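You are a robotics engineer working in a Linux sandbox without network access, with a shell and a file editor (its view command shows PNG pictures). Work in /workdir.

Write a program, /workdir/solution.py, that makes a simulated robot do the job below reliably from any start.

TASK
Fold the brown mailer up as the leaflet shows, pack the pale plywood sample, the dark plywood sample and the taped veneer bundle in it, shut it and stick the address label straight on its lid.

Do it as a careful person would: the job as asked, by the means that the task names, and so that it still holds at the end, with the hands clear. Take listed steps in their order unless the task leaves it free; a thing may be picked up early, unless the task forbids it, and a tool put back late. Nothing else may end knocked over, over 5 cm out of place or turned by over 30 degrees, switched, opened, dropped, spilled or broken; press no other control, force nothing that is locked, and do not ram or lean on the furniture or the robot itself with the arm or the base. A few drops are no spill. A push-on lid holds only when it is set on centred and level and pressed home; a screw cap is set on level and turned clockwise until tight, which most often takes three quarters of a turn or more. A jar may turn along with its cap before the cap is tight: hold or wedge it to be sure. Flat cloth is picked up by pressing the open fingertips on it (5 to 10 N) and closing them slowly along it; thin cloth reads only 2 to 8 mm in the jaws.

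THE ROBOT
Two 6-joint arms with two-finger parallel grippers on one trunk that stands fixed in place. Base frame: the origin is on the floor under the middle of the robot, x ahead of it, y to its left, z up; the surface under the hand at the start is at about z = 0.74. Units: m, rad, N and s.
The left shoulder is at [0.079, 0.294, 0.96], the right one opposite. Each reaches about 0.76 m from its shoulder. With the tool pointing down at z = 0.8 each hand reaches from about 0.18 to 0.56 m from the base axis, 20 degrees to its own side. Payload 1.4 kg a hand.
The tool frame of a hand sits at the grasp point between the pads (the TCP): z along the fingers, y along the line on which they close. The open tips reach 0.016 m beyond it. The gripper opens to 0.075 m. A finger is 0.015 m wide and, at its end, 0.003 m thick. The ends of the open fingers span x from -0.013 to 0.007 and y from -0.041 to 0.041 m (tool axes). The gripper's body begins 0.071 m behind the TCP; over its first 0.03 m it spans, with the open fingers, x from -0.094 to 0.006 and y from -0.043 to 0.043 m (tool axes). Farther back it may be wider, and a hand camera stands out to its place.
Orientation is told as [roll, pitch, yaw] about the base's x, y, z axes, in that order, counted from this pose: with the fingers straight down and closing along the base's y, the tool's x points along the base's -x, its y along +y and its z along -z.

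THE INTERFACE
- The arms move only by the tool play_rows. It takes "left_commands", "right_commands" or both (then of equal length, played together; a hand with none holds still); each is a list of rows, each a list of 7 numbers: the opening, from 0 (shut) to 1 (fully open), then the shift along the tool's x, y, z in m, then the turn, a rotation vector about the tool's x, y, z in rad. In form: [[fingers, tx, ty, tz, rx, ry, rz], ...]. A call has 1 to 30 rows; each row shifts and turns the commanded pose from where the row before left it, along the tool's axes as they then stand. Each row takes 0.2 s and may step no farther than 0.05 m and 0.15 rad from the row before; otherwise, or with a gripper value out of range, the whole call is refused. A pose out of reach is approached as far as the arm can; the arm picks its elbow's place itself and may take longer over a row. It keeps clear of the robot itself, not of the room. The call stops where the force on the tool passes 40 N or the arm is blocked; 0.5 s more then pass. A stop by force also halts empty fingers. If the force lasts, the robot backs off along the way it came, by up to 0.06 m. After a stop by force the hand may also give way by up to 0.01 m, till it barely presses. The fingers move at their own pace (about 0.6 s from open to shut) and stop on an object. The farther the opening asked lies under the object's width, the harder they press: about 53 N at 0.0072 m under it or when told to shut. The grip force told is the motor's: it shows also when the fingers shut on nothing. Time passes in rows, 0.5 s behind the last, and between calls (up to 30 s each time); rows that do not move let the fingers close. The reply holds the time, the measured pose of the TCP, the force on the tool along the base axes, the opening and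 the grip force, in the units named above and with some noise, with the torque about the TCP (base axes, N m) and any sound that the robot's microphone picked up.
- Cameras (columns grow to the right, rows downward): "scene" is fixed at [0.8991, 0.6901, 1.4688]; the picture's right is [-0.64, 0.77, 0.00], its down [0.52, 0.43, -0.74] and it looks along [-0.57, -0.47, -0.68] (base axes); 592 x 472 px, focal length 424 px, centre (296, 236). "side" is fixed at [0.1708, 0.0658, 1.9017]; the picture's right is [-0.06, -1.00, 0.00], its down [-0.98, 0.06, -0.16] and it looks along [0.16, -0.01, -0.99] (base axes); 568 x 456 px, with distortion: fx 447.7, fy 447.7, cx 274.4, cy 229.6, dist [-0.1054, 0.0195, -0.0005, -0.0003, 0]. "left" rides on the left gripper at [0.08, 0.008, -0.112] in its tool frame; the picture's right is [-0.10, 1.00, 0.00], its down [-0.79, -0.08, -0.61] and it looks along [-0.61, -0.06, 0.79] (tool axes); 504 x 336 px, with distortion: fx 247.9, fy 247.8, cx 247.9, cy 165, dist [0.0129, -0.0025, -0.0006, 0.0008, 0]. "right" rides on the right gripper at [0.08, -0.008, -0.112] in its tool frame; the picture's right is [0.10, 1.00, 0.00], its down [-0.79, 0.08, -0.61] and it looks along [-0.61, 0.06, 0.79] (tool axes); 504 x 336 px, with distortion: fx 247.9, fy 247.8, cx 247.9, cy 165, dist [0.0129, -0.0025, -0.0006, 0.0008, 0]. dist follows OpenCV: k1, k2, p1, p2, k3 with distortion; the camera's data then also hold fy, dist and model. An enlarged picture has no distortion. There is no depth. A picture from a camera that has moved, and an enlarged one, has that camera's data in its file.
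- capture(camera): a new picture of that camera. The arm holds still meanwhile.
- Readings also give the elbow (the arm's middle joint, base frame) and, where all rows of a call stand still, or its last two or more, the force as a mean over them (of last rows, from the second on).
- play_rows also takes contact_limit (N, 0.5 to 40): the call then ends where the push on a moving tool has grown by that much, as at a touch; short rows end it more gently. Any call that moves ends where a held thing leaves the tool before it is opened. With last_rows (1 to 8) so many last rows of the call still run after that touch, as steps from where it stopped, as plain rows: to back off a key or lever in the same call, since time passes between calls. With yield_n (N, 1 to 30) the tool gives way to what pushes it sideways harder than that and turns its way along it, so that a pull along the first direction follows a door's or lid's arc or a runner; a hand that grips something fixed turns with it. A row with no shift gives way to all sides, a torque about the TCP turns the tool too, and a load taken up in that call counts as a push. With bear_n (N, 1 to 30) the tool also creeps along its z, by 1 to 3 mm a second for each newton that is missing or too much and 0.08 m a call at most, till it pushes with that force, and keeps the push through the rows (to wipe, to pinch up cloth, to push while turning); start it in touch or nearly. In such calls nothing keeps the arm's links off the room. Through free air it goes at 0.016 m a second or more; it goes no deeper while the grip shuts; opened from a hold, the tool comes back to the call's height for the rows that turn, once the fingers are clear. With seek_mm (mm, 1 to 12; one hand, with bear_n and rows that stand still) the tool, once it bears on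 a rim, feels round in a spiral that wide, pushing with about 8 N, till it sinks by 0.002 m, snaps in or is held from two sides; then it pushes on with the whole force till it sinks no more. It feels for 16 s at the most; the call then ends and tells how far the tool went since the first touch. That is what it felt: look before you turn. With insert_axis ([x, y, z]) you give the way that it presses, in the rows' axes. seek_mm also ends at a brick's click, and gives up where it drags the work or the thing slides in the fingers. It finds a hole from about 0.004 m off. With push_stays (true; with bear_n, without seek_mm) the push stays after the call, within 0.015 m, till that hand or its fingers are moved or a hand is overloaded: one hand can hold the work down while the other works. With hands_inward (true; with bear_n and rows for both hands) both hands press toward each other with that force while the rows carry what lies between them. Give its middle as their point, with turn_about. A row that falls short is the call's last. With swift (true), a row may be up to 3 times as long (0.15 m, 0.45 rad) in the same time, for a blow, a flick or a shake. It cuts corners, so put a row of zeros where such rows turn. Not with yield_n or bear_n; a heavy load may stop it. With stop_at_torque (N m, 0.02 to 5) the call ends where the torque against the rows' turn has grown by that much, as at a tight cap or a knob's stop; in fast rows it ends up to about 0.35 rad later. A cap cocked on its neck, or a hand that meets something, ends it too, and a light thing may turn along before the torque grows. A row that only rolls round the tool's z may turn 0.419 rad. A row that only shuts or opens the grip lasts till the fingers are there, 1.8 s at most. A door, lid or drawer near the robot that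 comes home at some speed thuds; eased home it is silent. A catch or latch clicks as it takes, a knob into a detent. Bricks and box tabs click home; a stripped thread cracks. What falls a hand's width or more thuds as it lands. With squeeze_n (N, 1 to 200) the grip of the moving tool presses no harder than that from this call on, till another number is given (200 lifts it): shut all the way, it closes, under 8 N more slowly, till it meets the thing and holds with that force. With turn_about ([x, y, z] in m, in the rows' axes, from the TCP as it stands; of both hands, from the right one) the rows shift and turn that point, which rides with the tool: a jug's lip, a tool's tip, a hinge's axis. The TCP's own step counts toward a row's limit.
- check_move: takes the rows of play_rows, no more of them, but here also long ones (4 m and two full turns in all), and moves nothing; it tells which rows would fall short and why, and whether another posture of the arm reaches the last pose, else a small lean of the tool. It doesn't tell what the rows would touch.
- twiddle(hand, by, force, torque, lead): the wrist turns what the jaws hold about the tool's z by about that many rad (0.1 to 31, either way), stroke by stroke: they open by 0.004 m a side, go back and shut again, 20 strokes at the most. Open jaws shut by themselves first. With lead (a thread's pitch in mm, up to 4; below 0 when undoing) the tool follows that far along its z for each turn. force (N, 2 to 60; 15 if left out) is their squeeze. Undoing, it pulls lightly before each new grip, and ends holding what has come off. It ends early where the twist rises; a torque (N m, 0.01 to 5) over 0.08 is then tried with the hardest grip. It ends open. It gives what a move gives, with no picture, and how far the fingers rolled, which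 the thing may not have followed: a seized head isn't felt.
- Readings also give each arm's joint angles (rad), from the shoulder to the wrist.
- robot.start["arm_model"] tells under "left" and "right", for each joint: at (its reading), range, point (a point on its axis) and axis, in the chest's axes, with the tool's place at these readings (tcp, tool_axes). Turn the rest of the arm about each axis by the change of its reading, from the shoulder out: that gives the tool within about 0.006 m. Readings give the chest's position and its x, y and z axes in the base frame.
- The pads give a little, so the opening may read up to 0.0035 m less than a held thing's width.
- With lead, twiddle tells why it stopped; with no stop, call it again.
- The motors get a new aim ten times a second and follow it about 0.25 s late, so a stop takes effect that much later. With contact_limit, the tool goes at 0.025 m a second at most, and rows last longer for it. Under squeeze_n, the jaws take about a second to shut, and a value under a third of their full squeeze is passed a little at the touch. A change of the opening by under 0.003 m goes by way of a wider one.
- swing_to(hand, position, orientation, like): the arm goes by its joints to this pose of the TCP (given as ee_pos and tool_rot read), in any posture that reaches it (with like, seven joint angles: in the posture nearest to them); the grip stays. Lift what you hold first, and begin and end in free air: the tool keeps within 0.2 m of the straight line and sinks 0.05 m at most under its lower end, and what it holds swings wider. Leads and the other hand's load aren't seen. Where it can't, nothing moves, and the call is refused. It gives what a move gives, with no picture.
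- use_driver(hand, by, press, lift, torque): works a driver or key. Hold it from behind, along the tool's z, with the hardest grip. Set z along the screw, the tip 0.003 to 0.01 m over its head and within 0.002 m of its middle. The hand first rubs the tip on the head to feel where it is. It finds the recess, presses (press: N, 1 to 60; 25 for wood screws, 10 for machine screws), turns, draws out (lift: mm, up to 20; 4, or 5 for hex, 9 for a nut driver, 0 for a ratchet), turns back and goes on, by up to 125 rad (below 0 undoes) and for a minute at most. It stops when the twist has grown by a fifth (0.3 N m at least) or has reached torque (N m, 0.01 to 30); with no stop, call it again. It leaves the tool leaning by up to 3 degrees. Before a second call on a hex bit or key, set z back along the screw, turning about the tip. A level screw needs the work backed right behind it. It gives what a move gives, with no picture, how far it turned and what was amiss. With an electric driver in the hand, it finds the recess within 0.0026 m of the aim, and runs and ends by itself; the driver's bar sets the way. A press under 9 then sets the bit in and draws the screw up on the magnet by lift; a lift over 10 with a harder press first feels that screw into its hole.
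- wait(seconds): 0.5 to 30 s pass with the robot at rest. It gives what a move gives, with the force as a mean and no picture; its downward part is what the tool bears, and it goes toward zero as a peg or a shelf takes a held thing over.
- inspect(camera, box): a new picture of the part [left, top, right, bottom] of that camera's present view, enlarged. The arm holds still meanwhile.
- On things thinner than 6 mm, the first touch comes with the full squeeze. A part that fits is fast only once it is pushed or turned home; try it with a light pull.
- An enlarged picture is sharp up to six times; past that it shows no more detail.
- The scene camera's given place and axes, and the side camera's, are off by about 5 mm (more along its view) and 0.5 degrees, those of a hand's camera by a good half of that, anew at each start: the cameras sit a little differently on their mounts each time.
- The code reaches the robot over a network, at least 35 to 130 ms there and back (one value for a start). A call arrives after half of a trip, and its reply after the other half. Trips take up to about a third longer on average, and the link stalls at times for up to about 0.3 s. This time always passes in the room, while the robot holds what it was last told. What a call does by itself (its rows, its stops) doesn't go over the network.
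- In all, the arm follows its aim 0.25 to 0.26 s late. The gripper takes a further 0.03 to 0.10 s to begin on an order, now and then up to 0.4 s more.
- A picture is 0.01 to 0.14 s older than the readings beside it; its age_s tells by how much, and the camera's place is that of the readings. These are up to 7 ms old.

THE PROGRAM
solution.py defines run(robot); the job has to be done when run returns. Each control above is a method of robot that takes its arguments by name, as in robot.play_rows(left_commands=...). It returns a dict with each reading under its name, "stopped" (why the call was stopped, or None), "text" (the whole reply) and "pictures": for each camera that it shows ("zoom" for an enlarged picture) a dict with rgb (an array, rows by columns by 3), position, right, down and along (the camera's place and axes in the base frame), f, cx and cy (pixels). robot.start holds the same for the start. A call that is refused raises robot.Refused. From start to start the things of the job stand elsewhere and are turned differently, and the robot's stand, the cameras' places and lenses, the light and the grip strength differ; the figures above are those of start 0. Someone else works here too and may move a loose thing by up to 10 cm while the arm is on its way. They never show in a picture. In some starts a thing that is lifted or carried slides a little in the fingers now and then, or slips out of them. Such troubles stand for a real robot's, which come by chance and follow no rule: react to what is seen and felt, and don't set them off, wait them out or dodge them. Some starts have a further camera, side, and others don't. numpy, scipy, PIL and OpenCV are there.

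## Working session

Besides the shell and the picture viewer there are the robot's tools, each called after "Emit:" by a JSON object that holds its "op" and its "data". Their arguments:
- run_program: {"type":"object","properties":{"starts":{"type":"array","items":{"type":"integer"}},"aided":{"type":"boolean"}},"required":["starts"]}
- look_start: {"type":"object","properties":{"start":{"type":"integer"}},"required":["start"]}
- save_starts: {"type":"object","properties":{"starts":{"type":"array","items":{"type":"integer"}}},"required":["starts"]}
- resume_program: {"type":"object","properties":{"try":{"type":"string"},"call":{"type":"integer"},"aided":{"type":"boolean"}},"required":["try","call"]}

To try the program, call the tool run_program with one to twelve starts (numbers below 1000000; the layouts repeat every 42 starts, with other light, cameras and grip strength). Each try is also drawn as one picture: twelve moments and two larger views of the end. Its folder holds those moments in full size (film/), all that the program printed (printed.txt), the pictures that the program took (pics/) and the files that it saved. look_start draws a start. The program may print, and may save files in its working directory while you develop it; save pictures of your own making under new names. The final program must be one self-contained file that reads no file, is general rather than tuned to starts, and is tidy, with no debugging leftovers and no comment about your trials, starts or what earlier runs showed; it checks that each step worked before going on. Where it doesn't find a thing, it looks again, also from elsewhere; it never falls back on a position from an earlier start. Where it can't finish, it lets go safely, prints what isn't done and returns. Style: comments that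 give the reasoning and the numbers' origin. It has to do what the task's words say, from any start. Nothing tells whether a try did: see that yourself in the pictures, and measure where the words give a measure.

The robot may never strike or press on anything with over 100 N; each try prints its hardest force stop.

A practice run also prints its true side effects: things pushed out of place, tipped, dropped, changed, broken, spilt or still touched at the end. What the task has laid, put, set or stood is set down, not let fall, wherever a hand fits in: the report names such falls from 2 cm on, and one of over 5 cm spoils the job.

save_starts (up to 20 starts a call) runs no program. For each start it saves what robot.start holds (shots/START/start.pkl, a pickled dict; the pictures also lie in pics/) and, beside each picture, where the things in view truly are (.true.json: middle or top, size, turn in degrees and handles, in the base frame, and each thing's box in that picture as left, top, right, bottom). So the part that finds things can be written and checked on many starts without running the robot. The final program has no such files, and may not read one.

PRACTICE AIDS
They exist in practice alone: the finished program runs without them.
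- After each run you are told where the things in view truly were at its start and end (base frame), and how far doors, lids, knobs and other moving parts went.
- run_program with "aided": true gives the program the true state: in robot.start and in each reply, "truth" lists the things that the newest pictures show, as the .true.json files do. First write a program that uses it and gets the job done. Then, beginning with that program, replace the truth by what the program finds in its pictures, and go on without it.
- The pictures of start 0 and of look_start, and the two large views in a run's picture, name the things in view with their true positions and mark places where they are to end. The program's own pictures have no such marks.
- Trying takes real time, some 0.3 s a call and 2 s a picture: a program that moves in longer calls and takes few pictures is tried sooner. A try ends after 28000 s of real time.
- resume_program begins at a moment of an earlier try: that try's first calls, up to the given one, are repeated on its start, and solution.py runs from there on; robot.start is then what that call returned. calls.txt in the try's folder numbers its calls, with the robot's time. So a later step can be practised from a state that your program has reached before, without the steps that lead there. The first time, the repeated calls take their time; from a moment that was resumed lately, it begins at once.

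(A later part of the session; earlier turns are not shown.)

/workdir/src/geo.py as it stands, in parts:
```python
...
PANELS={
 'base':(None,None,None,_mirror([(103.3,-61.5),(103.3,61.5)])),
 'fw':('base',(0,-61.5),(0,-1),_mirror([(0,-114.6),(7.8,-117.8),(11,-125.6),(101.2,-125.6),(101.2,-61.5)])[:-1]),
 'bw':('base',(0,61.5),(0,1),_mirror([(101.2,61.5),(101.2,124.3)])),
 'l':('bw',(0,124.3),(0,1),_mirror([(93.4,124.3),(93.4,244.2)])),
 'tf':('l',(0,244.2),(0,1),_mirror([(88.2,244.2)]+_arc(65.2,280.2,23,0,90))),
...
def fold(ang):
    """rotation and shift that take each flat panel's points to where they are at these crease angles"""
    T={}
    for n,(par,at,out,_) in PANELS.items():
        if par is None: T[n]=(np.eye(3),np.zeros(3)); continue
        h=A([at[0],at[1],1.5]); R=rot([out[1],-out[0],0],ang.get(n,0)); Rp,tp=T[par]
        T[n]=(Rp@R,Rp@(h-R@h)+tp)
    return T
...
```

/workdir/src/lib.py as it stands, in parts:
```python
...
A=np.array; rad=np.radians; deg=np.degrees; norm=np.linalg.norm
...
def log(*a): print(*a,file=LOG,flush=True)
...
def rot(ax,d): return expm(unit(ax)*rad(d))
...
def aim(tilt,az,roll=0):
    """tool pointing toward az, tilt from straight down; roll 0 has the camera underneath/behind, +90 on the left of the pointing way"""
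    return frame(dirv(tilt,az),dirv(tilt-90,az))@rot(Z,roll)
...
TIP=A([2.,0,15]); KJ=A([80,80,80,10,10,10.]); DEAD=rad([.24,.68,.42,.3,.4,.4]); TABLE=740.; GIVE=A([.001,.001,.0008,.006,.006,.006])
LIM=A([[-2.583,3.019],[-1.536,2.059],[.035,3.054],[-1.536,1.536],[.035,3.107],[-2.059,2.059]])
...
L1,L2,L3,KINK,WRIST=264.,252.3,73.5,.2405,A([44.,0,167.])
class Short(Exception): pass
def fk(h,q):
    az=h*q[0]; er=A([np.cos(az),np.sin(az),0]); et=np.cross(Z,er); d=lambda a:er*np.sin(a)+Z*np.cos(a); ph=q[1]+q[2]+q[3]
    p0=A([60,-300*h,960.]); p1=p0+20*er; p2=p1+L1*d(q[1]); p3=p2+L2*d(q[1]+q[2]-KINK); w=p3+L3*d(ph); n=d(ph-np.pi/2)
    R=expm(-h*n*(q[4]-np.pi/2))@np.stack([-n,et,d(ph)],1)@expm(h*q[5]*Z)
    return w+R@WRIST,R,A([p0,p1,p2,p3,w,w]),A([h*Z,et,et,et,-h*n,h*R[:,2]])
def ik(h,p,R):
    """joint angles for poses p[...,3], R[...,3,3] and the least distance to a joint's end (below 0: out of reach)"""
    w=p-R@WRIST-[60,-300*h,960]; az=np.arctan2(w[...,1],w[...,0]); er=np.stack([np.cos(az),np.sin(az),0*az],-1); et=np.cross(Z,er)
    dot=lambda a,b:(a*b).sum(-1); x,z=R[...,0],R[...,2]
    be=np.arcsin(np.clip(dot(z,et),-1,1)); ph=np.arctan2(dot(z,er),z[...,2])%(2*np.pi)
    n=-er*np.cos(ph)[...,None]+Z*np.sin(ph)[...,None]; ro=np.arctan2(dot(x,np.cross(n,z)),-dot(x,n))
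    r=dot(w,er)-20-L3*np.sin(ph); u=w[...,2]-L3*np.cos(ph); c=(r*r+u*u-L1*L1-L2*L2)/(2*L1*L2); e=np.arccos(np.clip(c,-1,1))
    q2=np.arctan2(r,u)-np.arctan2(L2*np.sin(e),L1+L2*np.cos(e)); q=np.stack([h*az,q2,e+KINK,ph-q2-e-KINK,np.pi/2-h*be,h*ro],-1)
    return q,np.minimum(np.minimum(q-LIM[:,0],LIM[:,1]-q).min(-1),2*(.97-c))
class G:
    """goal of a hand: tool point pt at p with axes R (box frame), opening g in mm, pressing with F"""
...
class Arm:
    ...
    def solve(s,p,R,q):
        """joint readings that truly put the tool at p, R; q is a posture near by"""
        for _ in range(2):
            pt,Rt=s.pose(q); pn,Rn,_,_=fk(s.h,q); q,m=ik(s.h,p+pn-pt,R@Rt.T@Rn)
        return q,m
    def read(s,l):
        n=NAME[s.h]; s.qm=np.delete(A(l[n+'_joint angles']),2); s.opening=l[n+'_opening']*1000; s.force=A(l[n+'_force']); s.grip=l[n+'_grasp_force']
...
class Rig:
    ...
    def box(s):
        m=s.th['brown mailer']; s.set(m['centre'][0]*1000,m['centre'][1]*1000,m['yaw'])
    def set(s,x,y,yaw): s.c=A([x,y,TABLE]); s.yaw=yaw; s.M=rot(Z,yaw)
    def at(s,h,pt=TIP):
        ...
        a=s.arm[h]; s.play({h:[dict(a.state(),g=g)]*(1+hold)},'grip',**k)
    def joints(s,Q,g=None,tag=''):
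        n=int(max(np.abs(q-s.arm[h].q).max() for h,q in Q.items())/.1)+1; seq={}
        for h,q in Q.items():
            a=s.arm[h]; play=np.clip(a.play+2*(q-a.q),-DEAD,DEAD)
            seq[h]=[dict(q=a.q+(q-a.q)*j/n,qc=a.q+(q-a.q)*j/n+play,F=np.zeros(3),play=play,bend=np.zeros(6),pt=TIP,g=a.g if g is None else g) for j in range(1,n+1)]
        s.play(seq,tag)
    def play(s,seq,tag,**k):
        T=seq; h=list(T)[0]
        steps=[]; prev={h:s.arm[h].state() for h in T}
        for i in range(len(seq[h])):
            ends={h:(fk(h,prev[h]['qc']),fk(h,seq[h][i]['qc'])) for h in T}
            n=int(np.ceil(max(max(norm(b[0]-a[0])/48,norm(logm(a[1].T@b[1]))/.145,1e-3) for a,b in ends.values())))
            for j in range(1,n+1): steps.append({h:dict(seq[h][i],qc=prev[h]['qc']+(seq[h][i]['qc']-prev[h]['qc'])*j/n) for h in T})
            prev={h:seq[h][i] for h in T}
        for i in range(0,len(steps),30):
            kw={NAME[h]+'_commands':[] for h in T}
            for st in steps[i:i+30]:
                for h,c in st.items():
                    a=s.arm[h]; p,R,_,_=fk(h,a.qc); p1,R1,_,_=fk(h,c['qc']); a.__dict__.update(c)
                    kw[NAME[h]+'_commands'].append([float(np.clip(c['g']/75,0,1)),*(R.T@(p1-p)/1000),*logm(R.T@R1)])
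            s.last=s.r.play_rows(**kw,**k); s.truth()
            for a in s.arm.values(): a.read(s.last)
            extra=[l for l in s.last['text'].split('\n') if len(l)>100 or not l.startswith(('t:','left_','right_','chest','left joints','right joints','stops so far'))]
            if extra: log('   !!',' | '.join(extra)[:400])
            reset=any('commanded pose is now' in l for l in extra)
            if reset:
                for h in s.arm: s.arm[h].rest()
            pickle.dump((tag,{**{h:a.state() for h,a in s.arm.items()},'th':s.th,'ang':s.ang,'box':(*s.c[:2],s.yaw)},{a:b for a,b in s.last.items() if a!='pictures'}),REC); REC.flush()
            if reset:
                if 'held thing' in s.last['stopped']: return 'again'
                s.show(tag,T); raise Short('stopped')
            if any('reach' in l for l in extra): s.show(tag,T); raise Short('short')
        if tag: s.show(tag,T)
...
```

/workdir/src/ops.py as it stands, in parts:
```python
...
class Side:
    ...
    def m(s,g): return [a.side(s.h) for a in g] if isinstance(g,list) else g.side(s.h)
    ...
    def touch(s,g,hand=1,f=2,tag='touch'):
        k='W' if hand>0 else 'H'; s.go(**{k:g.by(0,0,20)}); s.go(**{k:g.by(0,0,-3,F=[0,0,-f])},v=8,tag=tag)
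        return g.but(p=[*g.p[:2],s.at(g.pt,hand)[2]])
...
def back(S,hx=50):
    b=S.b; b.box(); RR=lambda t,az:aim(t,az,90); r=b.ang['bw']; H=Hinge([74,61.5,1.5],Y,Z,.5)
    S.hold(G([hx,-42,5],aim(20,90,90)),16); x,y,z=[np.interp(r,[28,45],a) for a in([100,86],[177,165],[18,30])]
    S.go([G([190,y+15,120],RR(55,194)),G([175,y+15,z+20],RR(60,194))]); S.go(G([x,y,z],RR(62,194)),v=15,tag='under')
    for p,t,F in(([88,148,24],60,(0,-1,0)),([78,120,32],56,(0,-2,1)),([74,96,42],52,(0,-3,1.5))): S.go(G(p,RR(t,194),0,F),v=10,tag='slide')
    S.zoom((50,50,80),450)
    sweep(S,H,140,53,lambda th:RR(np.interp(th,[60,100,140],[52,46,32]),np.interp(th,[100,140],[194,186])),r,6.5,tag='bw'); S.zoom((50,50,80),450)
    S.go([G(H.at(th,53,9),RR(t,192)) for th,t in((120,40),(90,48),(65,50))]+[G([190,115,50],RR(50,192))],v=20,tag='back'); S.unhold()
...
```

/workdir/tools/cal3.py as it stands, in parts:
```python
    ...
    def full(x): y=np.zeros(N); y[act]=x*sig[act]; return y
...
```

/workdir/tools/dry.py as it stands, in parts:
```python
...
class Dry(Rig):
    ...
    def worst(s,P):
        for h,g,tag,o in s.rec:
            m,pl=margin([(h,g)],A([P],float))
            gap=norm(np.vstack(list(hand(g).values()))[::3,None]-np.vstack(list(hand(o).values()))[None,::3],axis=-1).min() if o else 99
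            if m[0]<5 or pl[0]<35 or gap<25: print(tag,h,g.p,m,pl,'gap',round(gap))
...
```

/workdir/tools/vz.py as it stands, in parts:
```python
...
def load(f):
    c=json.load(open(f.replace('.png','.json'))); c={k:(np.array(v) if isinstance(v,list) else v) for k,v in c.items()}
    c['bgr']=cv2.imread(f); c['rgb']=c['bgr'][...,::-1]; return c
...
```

View /workdir/view/leaf.png

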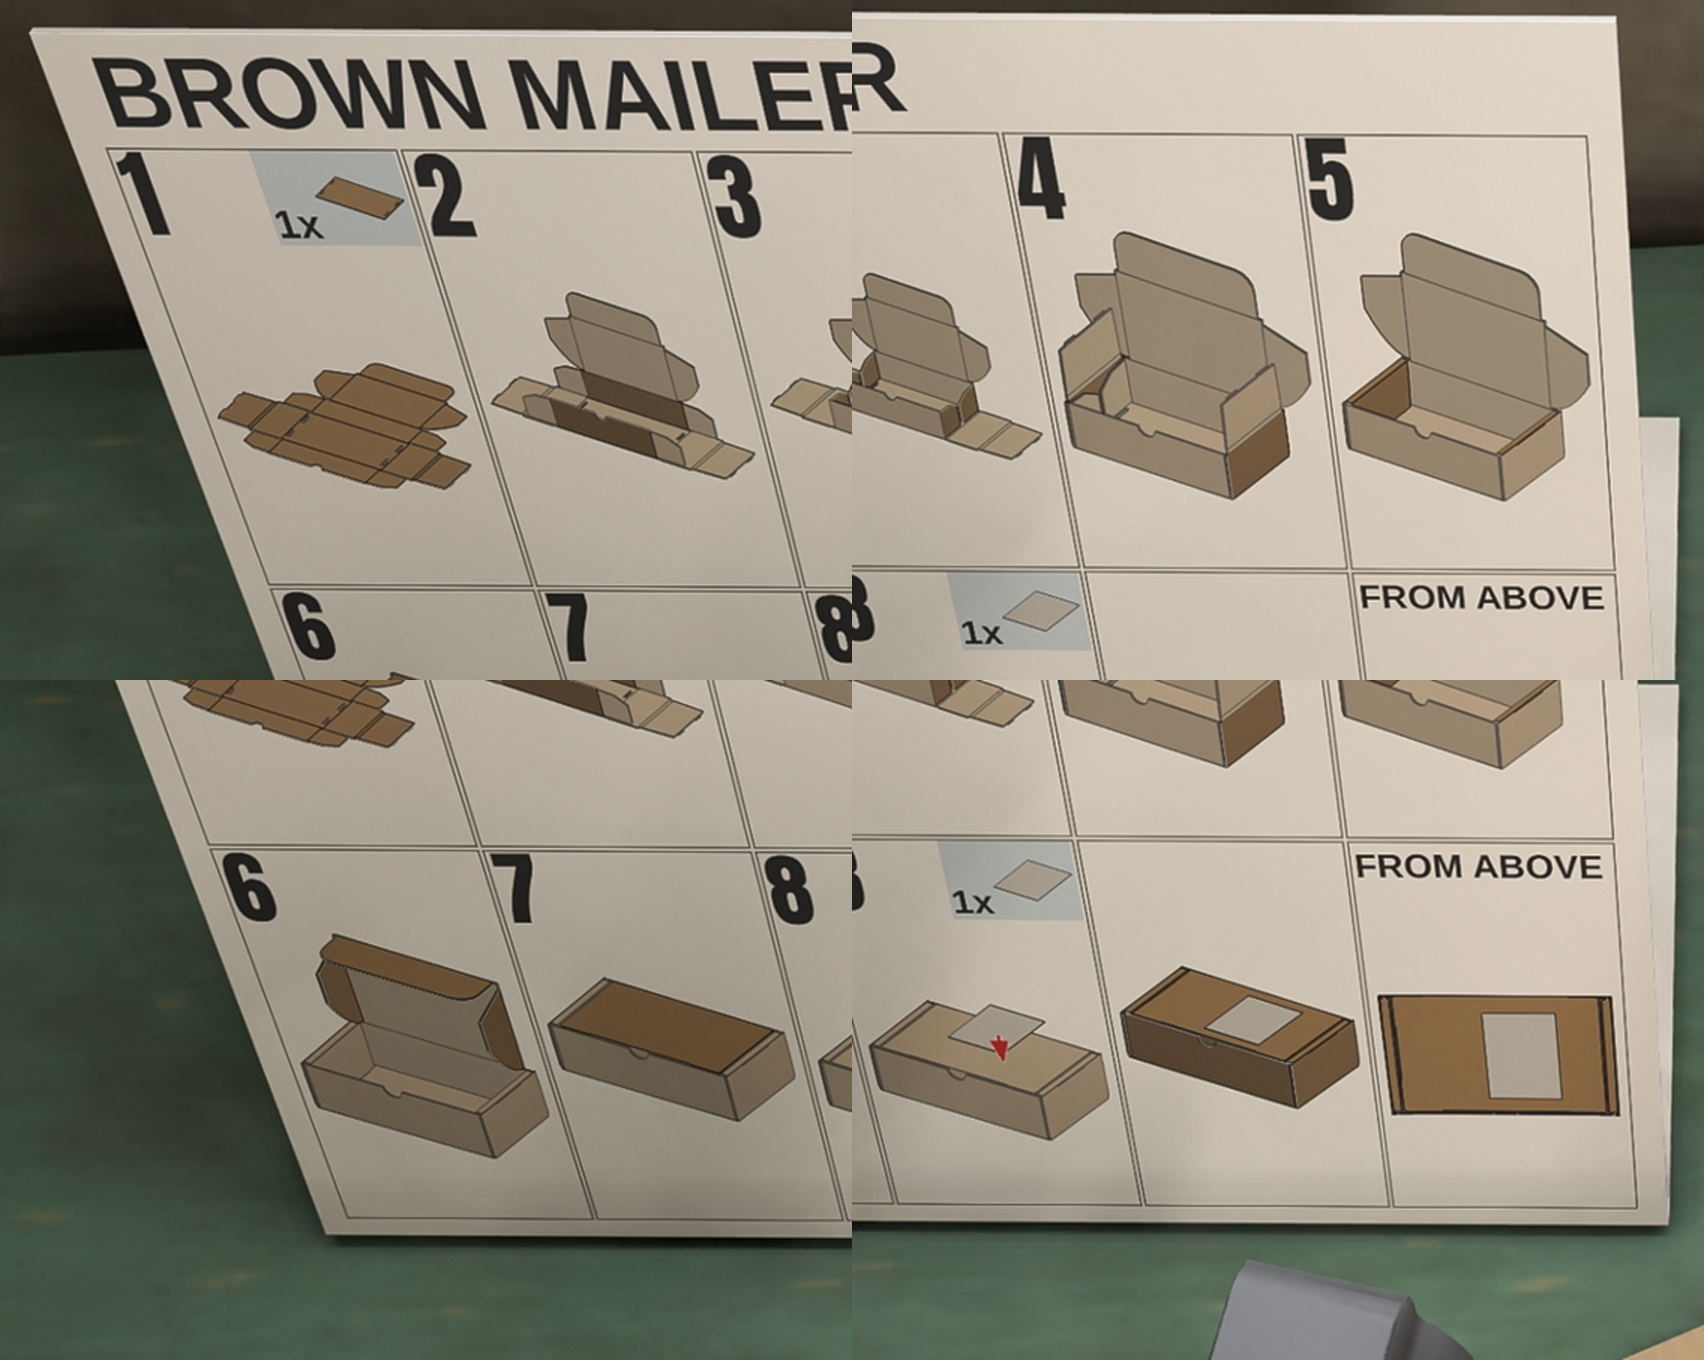

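View /workdir/view/lay.png

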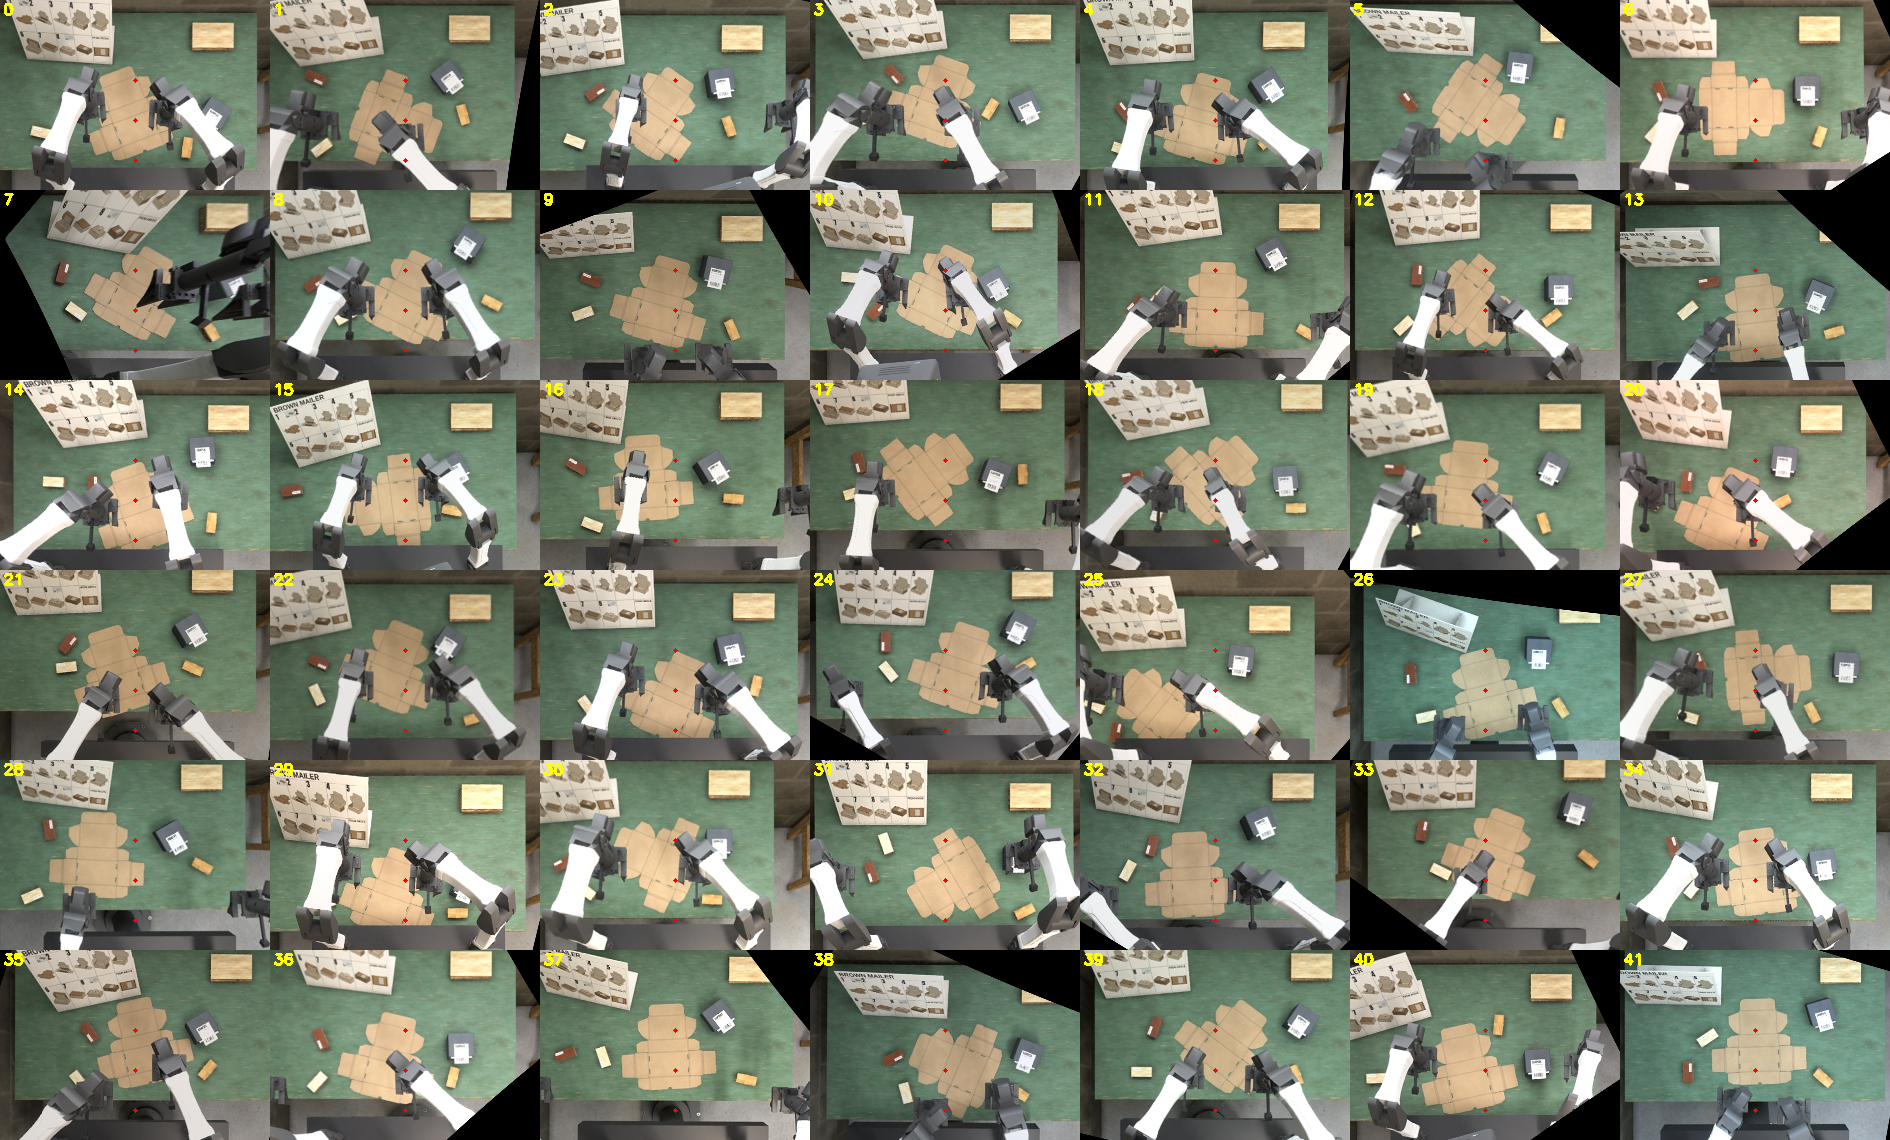

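```bash
cd /workdir; cat tools/pl.py; cat tools/keep.py
```

```text
# offline design helpers on the new lib (mm)
import os,sys
os.chdir('/tmp'); CMD=None
for _n in('lib','geo','vis','ops'): exec(open(f'/workdir/src/{_n}.py').read())
os.chdir('/workdir')
def _edge(P,step=5):
    P=A(P,float); return np.vstack([np.linspace(a,b,max(2,int(norm(b-a)/step)+1)) for a,b in zip(P,np.roll(P,-1,0))])
def _box(lo,hi,st=10):
    g=np.stack(np.meshgrid(*[np.linspace(a,b,max(2,int((b-a)/st)+1)) for a,b in zip(lo,hi)]),-1).reshape(-1,3)
    return g[((g==lo)|(g==hi)).any(1)]
_prof=_edge([(7,15),(-3,15),(-7,11.5),(-15.2,2),(-26,-14.2),(-36,-29.6),(-43,-39.5),(-87,-48),(-87,-62),(7,-62)],4)
_th=np.interp(_prof[:,1],[-62,-44,-29,-14,-4,5,15],[24,20,13.6,7.3,5.4,3.8,2.5])
_body=np.vstack([_box([-94,-45,-88],[6,45,-64]),[(-44+31*np.cos(a),31*np.sin(a),z) for a in np.linspace(0,6.28,16) for z in range(-200,-87,10)]])
_cam=np.vstack([_box([68,-18,-128],[96,18,-100]),np.linspace([-14,0,-128],[70,0,-118],10)])
def hand(g):
    f=np.vstack([np.c_[_prof[:,0],s*(g.g/2+k*_th),_prof[:,1]] for k in (0,1) for s in(1,-1)])
    return {k:(v-g.pt)@g.R.T+g.p for k,v in {'tip':f[f[:,2]>-10],'fin':f[f[:,2]<=-10],'body':_body,'cam':_cam}.items()}
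def pdist(P0,ang):
    T=fold(ang); out={}
    for n,(_,_,_,poly) in PANELS.items():
        R,t=T[n]; L=(P0-t)@R; a=A(poly,float); b=np.roll(a,-1,0); d=b-a
        u=np.clip(((L[:,None,:2]-a)*d).sum(-1)/np.maximum((d*d).sum(-1),1e-9),0,1); e=norm(L[:,None,:2]-a-u[...,None]*d,axis=-1).min(1)
        y=L[:,1:2]; cr=((a[:,1]>y)!=(b[:,1]>y))&(L[:,0:1]<a[:,0]+(y-a[:,1])*d[:,0]/np.where(d[:,1]==0,1e-9,d[:,1]))
        e[cr.sum(1)%2==1]=0; out[n]=np.hypot(e,L[:,2]-1.5)-1.5
    return out
def rep(g,ang,lim=10,other=None):
    o=''; H=hand(g)
    for k,P in H.items():
        if P[:,2].min()<lim: o+=f"{k}:table{P[:,2].min():.0f} "
        for n,d in pdist(P,ang).items():
            if d.min()<lim: o+=f"{k}:{n}{d.min():.0f} "
    if other: o+=f"hands{norm(np.vstack(list(H.values()))[::3,None]-np.vstack(list(hand(other).values()))[None,::3],axis=-1).min():.0f}"
    return o
def margin(goals,P):
    """goals [(h,G)], P[n,3] box poses -> joint margin deg and plate clearance"""
    M=Rot.from_euler('z',P[:,2:],degrees=True).as_matrix(); c=np.c_[P[:,:2],np.full(len(P),TABLE)]; m=np.full(len(P),99.); pl=m.copy()
    for h,g in goals:
        q,mm=ik(h,c+M@(g.p-g.R@g.pt),M@g.R); m=np.minimum(m,deg(mm))
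        H=np.vstack(list(hand(g).values()))[::7]; W=np.einsum('nij,kj->nki',M,H)+c[:,None]
        pl=np.minimum(pl,np.hypot(np.maximum(W[...,0]-140,0),np.maximum(np.abs(W[...,2]-885)-35,0)).min(1))
    return m,pl
def region(goals,yaws=(-150,-135,-120,-105,-90,-75,-60,-45),need=6):
    xs=np.arange(520,270,-40); ys=np.arange(160,-170,-40); print('    '+' '.join(f'{a:<9}' for a in yaws))
    for x in xs:
        P=A([(x,y,a) for a in yaws for y in ys],float); m,pl=margin(goals,P)
        t=''.join('.' if a<0 else 'p' if p<35 else str(min(9,int(a/3))) for a,p in zip(m,pl)); n=len(ys)
        print(x,' '.join(t[i:i+n] for i in range(0,len(t),n)))
def draw(gs,ang,views=((0,90),(0,0),(90,0)),sc=0.9,W=420):
    ims=[]
    for az,el in views:
        d=-A([np.sin(rad(az))*np.cos(rad(el)),-np.cos(rad(az))*np.cos(rad(el)),np.sin(rad(el))]); r=A([np.cos(rad(az)),np.sin(rad(az)),0]); u=np.cross(r,d)
        pr=lambda P:np.c_[W/2+sc*P@r,W*(0.55 if el>60 else 0.85)-sc*P@u].astype(np.int32)
        im=np.full((W,W,3),255,np.uint8); T=fold(ang)
        for n,(_,_,_,poly) in PANELS.items():
            R,t=T[n]; cv2.polylines(im,[pr(np.c_[A(poly),np.full(len(poly),1.5)]@R.T+t)],True,(40,100,160),1,cv2.LINE_AA)
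        for g,col in zip(gs,((0,0,200),(200,60,0),(0,150,0))):
            for P in hand(g).values():
                for p in pr(P): cv2.circle(im,tuple(int(v) for v in p),1,col,-1)
        ims.append(im)
    return np.hstack(ims)
import glob,pickle
C={}
for f in sorted(glob.glob('/workdir/runs/*/cal.pkl')):
    c=pickle.load(open(f,'rb'))
    if isinstance(c,dict): C[str(int(f.split('start')[1].split('/')[0])%42)]=c
pickle.dump(C,open('/workdir/tools/cals.pkl','wb'))
```

```bash
cd /workdir; cp src/ops.py src/ops_v3.py; cp src/lib.py src/lib_v3.py
python3 - <<'E'
s=open('/workdir/src/lib.py').read()
a=s.index('def fk(h,q):'); b=s.index('def ik(h,p,R):')
s=s[:a]+'''def fk(h,q):
    """place and axes of the tool, and a point on each joint's axis and that axis, for joint angles q[...,6]"""
    q1,q2,q3,q4,q5,q6=np.moveaxis(q[...,None],-2,0); sin,cos=np.sin,np.cos
    er=X*cos(h*q1)+Y*sin(h*q1); et=Y*cos(h*q1)-X*sin(h*q1); d=lambda a:er*sin(a)+Z*cos(a); ph=q2+q3+q4
    p0=A([60,-300*h,960.])+0*er; p1=p0+20*er; p2=p1+L1*d(q2); p3=p2+L2*d(q2+q3-KINK); w=p3+L3*d(ph)
    x=d(ph+np.pi/2); y=et*sin(q5)-h*d(ph)*cos(q5); z=h*et*cos(q5)+d(ph)*sin(q5)
    R=np.stack([x*cos(q6)+h*y*sin(q6),y*cos(q6)-h*x*sin(q6),z],-1)
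    return w+R@WRIST,R,np.stack([p0,p1,p2,p3,w,w],-2),np.stack([h*Z+0*er,et,et,et,h*x,h*z],-2)
'''+s[b:]
open('/workdir/src/lib.py','w').write(s)
E
cat > src/plan.py <<'E'
# ---- room for the hands ----
def half_planes(poly):
    hull=cv2.convexHull(A(poly,np.float32))[:,0]; d=np.roll(hull,-1,0)-hull; n=d[:,::-1]*[1,-1]/norm(d,axis=1)[:,None]
    return n.astype(np.float32),(n*hull).sum(1).astype(np.float32)
SIDES={n:half_planes(p[3]) for n,p in PANELS.items()}
# a finger as balls: x, z, radius (half its thickness there)
FINGER=A([(x,z,r) for z,r,xs in((6,2,(5,-9)),(-4,2.7,(4,-7,-16)),(-14,3.7,(3,-10,-22)),(-27,6.3,(1,-14,-28)),(-41,9.5,(-2,-20,-36)),(-55,11.5,(-5,-28,-52,-76))) for x in xs])
BODY=A([(x,y,-76,14) for x in(-80,-56,-32,-8) for y in(-31,0,31)]+[(-44,0,z,32) for z in(-108,-140,-172)]+[(82,0,-114,22),(50,0,-121,12),(20,0,-125,12)],float)
FOREARM=np.linspace(0,1,6)[:,None]
RADIUS=np.r_[FINGER[:,2],FINGER[:,2],BODY[:,3],[38]*len(FOREARM)].astype(np.float32)
BEHIND=TIP[2]-np.r_[FINGER[:,1],FINGER[:,1],BODY[:,2],[-250]*len(FOREARM)]
WANT=np.clip(.11*BEHIND,1,20).astype(np.float32)
BULK=BEHIND>50
def balls(h,q,opening):
    p,R,O,_=fk(h,q); f=np.vstack([np.c_[FINGER[:,0],s*(opening/2+FINGER[:,2]),FINGER[:,1]] for s in(1,-1)]+[BODY[:,:3]])
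    return np.concatenate([p[...,None,:]+f@np.swapaxes(R,-1,-2),O[...,2:3,:]+FOREARM*(O[...,3:4,:]-O[...,2:3,:])],-2).astype(np.float32)
class Block:
    def __init__(s,centre,yaw,half): s.c=A(centre,np.float32); s.R=rot(Z,yaw).astype(np.float32); s.half=A(half,np.float32)
    def away(s,P): return norm(np.maximum(np.abs((P-s.c)@s.R)-s.half,0),axis=-1)
ROBOT=[Block([0,0,885],0,[165,420,55])]
def room(b,B,ang,touch=(),detail=False):
    """the least clearance of each set of balls B, as a share of what is wanted; the finger ends may touch the panels in touch"""
    gaps={'table':B[...,2]-TABLE}
    for i,k in enumerate(b.blocks): gaps[i]=k.away(B)
    gaps['robot']=np.where(BEHIND<200,ROBOT[0].away(B),999)
    for n,(R,t) in fold(ang).items():
        L=(B-(b.c+b.M@t).astype(np.float32))@(b.M@R).astype(np.float32); e=np.maximum((L[...,:2]@SIDES[n][0].T-SIDES[n][1]).max(-1),0)
        gaps[n]=np.hypot(e,L[...,2]-1.5)-1.5
        if n in touch: gaps[n]=np.where(BEHIND<touch[n],999,gaps[n])
    if detail: return {n:(round(float(((g-RADIUS)/WANT).min()),1),int(BEHIND[((g-RADIUS)/WANT).argmin()])) for n,g in gaps.items() if ((g-RADIUS)/WANT).min()<1}
    return ((np.minimum.reduce(list(gaps.values()))-RADIUS)/WANT).min(-1)
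def apart(B,C):
    """the gap between each arm B[k] and the other arm C"""
    B=B[...,BULK,:]; C=C[BULK]; d=(B*B).sum(-1)[...,None]+(C*C).sum(-1)-2*B@C.T
    return (np.sqrt(np.maximum(d,0))-RADIUS[BULK,None]-RADIUS[BULK]).min((-1,-2))
def cramp(share): return np.where(share<.3,np.inf,4*np.maximum(1.3-share,0)**2)
def crowd(gap): return np.where(gap<25,np.inf,(np.maximum(70-gap,0)/25)**2)
def rate(b,h,p,R,opening,ang,touch=(),pt=TIP):
    """joint angles, balls and cost of poses with the tool point pt at p; the cost is infinite where the arm can't be"""
    R=b.M@R; q,m=ik(h,b.c+p@b.M.T-R@pt-b.arm[h].cal[25:28],R); qr=q-b.arm[h].cal[:6]; m=deg(np.minimum(np.minimum(qr-LIM[:,0],LIM[:,1]-qr).min(-1),m+.05))
    ok=m>4; B=np.zeros((len(q),len(RADIUS),3),np.float32); cost=np.full(len(q),np.inf)
    if ok.any(): B[ok]=balls(h,q[ok],opening)+b.arm[h].cal[25:28].astype(np.float32); cost[ok]=cramp(room(b,B[ok],ang,touch))+(np.maximum(18-m[ok],0)/10)**2
    return q,B,cost
POSES=A([aim(t,az,r) for t in range(0,85,12) for az in np.arange(0,360,360/max(1,round(30*np.sin(rad(t))))) for r in range(0,360,15)])
class Stage:
    """a place of the finger tips, the creases' angles at that moment, and how much of the fingers may touch which panels"""
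    def __init__(s,p,ang,touch=(),opening=0,like=0,pt=TIP): s.p=A(p,float); s.ang=ang; s.touch=touch; s.opening=opening; s.like=like; s.pt=pt
def choices(b,h,stages):
    out=[]
    for s in stages:
        like=s.like+np.zeros(len(POSES)); k=np.flatnonzero(like<np.inf); q,B,c=rate(b,h,s.p,POSES[k],s.opening,s.ang,s.touch,s.pt); c=c+like[k]; keep=np.argsort(c)[:min(400,(c<np.inf).sum())]
        if not len(keep): log('   no pose',NAME[h],len(out),s.p); return None
        out.append([k[keep],q[keep],B[keep],c[keep]])
    for a,e in zip(out,out[1:]):
        turn=deg(np.arccos(np.clip((POSES[a[0]].reshape(-1,9)@POSES[e[0]].reshape(-1,9).T-1)/2,-1,1)))
        e.append(np.where((turn<33)&(np.abs(a[1][:,None,5]-e[1][:,5])<1),turn/30+(turn/25)**2,np.inf))
    return out
def chain(options,other=None):
    """the cheapest way through the stages (Viterbi): its cost and the tool's axes at each"""
    total=None; back=[]
    for k,q,B,c,*step in options:
        if step: t=total[:,None]+step[0]; back.append(t.argmin(0)); c=c+t.min(0)
        if other is not None: ok=c<np.inf; c=c.copy(); c[ok]+=crowd(apart(B[ok],other))
        total=c
    way=[total.argmin()]
    for j in back[::-1]: way.append(j[way[-1]])
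    return total.min(),[POSES[o[0][i]] for o,i in zip(options,way[::-1])]
HOLDS=[G([x,y,4.5+t*.06],aim(t,az,r),o) for x in(-64,-32,0,32,64) for y in(-40,-15,15,40) for o in(56,24) for t in(0,14,28,40) for az in range(0,360,15) for r in((0,180) if t else(0,))]
def holders(b,h,stages,near,most=40):
    """ways for a hand to press on the base through these stages, the better and unlike ones first"""
    found=[]; angs=list({id(s.ang):s.ang for s in stages}.values())
    for o in(56,24):
        gs=[g for g in HOLDS if g.g==o]; p=A([g.p for g in gs]); R=A([g.R for g in gs]); q,B,c=rate(b,h,p,R,o,angs[0],{'base':20}); worst=0*c
        for ang in angs[:0:-1]: ok=c+worst<np.inf; worst[ok]=np.maximum(worst[ok],cramp(room(b,B[ok],ang,{'base':20})))
        c=c+2*worst+near(p)+(1+R[:,2,2])*8+(56-o)/16
        ok=np.flatnonzero(c<np.inf); tips=A([b.c+b.M@s.p for s in stages])
        c[ok]+=(np.maximum(110-(norm(B[ok][:,BULK,None]-tips,axis=-1).min(-1)-RADIUS[BULK]).min(-1),0)/25)**2
        found+=[(c[i],gs[i],B[i]) for i in ok]
    out=[]
    for f in sorted(found,key=lambda f:f[0]):
        if all(np.abs(f[2]-e[2])[BEHIND<200].max()>45 for e in out): out.append(f)
        if len(out)==most: break
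    return out
def team(b,stages,near):
    """which hand works and in what poses, and how the other holds the base down"""
    best=(np.inf,)
    for h in NAME:
        options=choices(b,h,stages)
        if not options: continue
        alone=chain(options)[0]
        if alone>=best[0]: continue
        for c,g,B in holders(b,-h,stages,near):
            if c+alone>=best[0]: break
            total,Rs=chain(options,B)
            if c+total<best[0]: best=c+total,h,Rs,g
    return best
def travel(b,h,g,opening=None):
    """takes a hand to a goal in free air: straight by the joints if that is clear, else by way of one or two other postures"""
    a=b.arm[h]; R=b.M@g.R if isinstance(g,G) else None; o=a.g if opening is None else opening; rng=np.random.default_rng(0)
    q1=g if R is None else a.solve(b.c+b.M@g.p-R@g.pt,R,ik(h,b.c+b.M@g.p-R@g.pt,R)[0])[0]; other=b.balls(-h)
    def free(Q):
        B=balls(h,Q+a.cal[:6],max(o,a.g))+a.cal[25:28].astype(np.float32); return np.minimum(room(b,B,b.ang),apart(B,other)/45)
    ends=free(A([a.q,q1])); u=np.linspace(0,1,17)[1:-1,None,None]
    def clear(q0,q1,s0,s1):
        far=np.abs(q1-q0).max(-1); need=np.minimum(np.minimum(s0-.1+4*u[...,0]*far,s1-.1+4*(1-u[...,0])*far),1.6)
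        return (free(q0+u*(q1-q0))>=need).all(0)
    way=[q1] if clear(a.q[None],q1[None],*ends)[0] else None
    if way is None:
        V=np.clip(a.q+rng.random((500,1))*(q1-a.q)+rng.normal(0,1,(500,6))*rng.uniform(.1,.7,(500,1))-[0,.2,.2,0,0,0],LIM[:,0]+.1,LIM[:,1]-.1)
        V=V[free(V)>1.6][:160]; first=clear(a.q,V,ends[0],2); last=clear(V,q1,2,ends[1]); d=lambda p,q:norm(p-q,axis=-1)
        pairs=sorted((d(a.q,V[i])+d(V[i],V[j])+d(V[j],q1)+.3*(i!=j),i,j) for i in np.flatnonzero(first) for j in np.flatnonzero(last))
        for _,i,j in pairs[:150]:
            if i==j or clear(V[i][None],V[j][None],2,2)[0]: way=[V[i],V[j],q1]; break
        else: raise Short(f'no way {NAME[h]} {ends} {first.sum()} {last.sum()}')
    b.joints({h:way},o)
E
python3 - <<'E'
s=open('/workdir/src/lib.py').read()
a=s.index('    def joints(s,Q'); b=s.index('    def play(s,seq')
s=s[:a]+'''    def joints(s,Q,g=None,tag=''):
        seq={}
        for h,way in Q.items():
            a=s.arm[h]; q0,play=a.q,a.play; seq[h]=[]
            for q in np.atleast_2d(way):
                play=np.clip(play+2*(q-q0),-DEAD,DEAD); n=int(np.ceil(np.abs(q-q0).max()/.1))
                seq[h]+=[dict(q=v,qc=v+play,F=np.zeros(3),play=play,bend=np.zeros(6),pt=TIP,g=a.g if g is None else g) for v in np.linspace(q0,q,n+1)[1:]]; q0=q
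        n=max(map(len,seq.values()))
        if n: s.play({h:v+v[-1:]*(n-len(v)) for h,v in seq.items() if v},tag)
    def balls(s,h): a=s.arm[h]; return balls(h,a.q+a.cal[:6],a.g)+a.cal[25:28].astype(np.float32)
'''+s[b:]
s=s.replace("""        m=s.th['brown mailer']; s.set(m['centre'][0]*1000,m['centre'][1]*1000,m['yaw'])
""","""        m=s.th['brown mailer']; s.set(m['centre'][0]*1000,m['centre'][1]*1000,m['yaw']); s.blocks=[]
        for n,t in s.th.items():
            c=A(t['centre'])*1000 if 'centre' in t else 0
            if n=='address label' and c[2]>805: s.blocks.append(Block([*(c-38*rot(Z,t['yaw'])@Y)[:2],778],t['yaw'],[62,80,40]))
            elif 'sample' in n or 'bundle' in n: s.blocks.append(Block(c,t['yaw'],A(t['size'])*500))
""")
open('/workdir/src/lib.py','w').write(s)
E
python3 - <<'E'
import json
for t in json.load(open('/workdir/shots/33/pics/000_scene.true.json'))['things']: print({k:v for k,v in t.items() if k!='box'})
E
```

```text
{'name': 'brown mailer', 'centre': [0.448, -0.004, 0.741], 'size': [0.206, 0.123, 0.003], 'yaw': -111.0, 'tilt': 0, 'foot_top_z': [0.74, 0.743]}
{'name': 'pale plywood sample', 'centre': [0.435, 0.232, 0.749], 'size': [0.1, 0.048, 0.018], 'yaw': 64.0, 'tilt': 0, 'foot_top_z': [0.74, 0.758]}
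{'name': 'brown mailer inside', 'top': [0.452, -0.005, 0.743], 'size': [0.162, 0.096], 'yaw': -111.0}
{'name': 'dark plywood sample', 'centre': [0.637, 0.325, 0.749], 'size': [0.1, 0.048, 0.018], 'yaw': -10.0, 'tilt': 0, 'foot_top_z': [0.74, 0.758]}
{'name': 'taped veneer bundle', 'centre': [0.499, -0.497, 0.749], 'size': [0.101, 0.048, 0.018], 'yaw': 51.0, 'tilt': 0, 'foot_top_z': [0.74, 0.758]}
{'name': 'address label', 'centre': [0.698, -0.405, 0.815], 'size': [0.066, 0.09, 0.0], 'yaw': -107.0, 'tilt': 0, 'foot_top_z': [0.814, 0.816]}
{'name': 'brown mailer front wall', 'centre': [0.361, 0.029, 0.741], 'moves': 'turns', 'axis': [0.35, 0.94, 0.0], 'pivot': [0.39, 0.018, 0.741], 'now': 0.0, 'shut_open': [90.0, 0.0]}
{'name': 'brown mailer left front ear', 'centre': [0.407, 0.148, 0.741], 'handles': [[0.418, 0.167, 0.741]], 'moves': 'turns', 'axis': [0.94, -0.35, 0.0], 'pivot': [0.395, 0.123, 0.741], 'now': -0.0, 'shut_open': [90.0, 0.0]}
{'name': 'brown mailer left outer wall', 'centre': [0.495, 0.123, 0.741], 'moves': 'turns', 'axis': [0.94, -0.35, 0.0], 'pivot': [0.484, 0.093, 0.741], 'now': 0.0, 'shut_open': [90.0, 0.0]}
{'name': 'brown mailer right front ear', 'centre': [0.317, -0.09, 0.741], 'handles': [[0.313, -0.112, 0.741]], 'moves': 'turns', 'axis': [-0.94, 0.35, 0.0], 'pivot': [0.325, -0.064, 0.741], 'now': -0.0, 'shut_open': [90.0, 0.0]}
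{'name': 'brown mailer left wall top', 'centre': [0.508, 0.155, 0.741], 'moves': 'turns', 'axis': [0.94, -0.35, 0.0], 'pivot': [0.506, 0.152, 0.741], 'now': 0.0, 'shut_open': [90.0, 0.0]}
{'name': 'brown mailer left inner wall', 'centre': [0.52, 0.188, 0.741], 'handles': [[0.528, 0.209, 0.741]], 'moves': 'turns', 'axis': [0.94, -0.35, 0.0], 'pivot': [0.509, 0.158, 0.741], 'now': 0.0, 'shut_open': [90.0, 0.0]}
{'name': 'brown mailer right outer wall', 'centre': [0.4, -0.13, 0.741], 'moves': 'turns', 'axis': [-0.94, 0.35, 0.0], 'pivot': [0.411, -0.1, 0.741], 'now': 0.0, 'shut_open': [90.0, 0.0]}
{'name': 'brown mailer back wall', 'centre': [0.535, -0.036, 0.741], 'moves': 'turns', 'axis': [-0.35, -0.94, 0.0], 'pivot': [0.505, -0.025, 0.741], 'now': -0.0, 'shut_open': [90.0, 0.0]}
{'name': 'brown mailer left back ear', 'centre': [0.578, 0.083, 0.741], 'handles': [[0.583, 0.105, 0.741]], 'moves': 'turns', 'axis': [0.94, -0.35, 0.0], 'pivot': [0.571, 0.057, 0.741], 'now': 0.0, 'shut_open': [90.0, 0.0]}
{'name': 'brown mailer right wall top', 'centre': [0.388, -0.163, 0.741], 'moves': 'turns', 'axis': [-0.94, 0.35, 0.0], 'pivot': [0.389, -0.159, 0.741], 'now': 0.0, 'shut_open': [90.0, 0.0]}
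```

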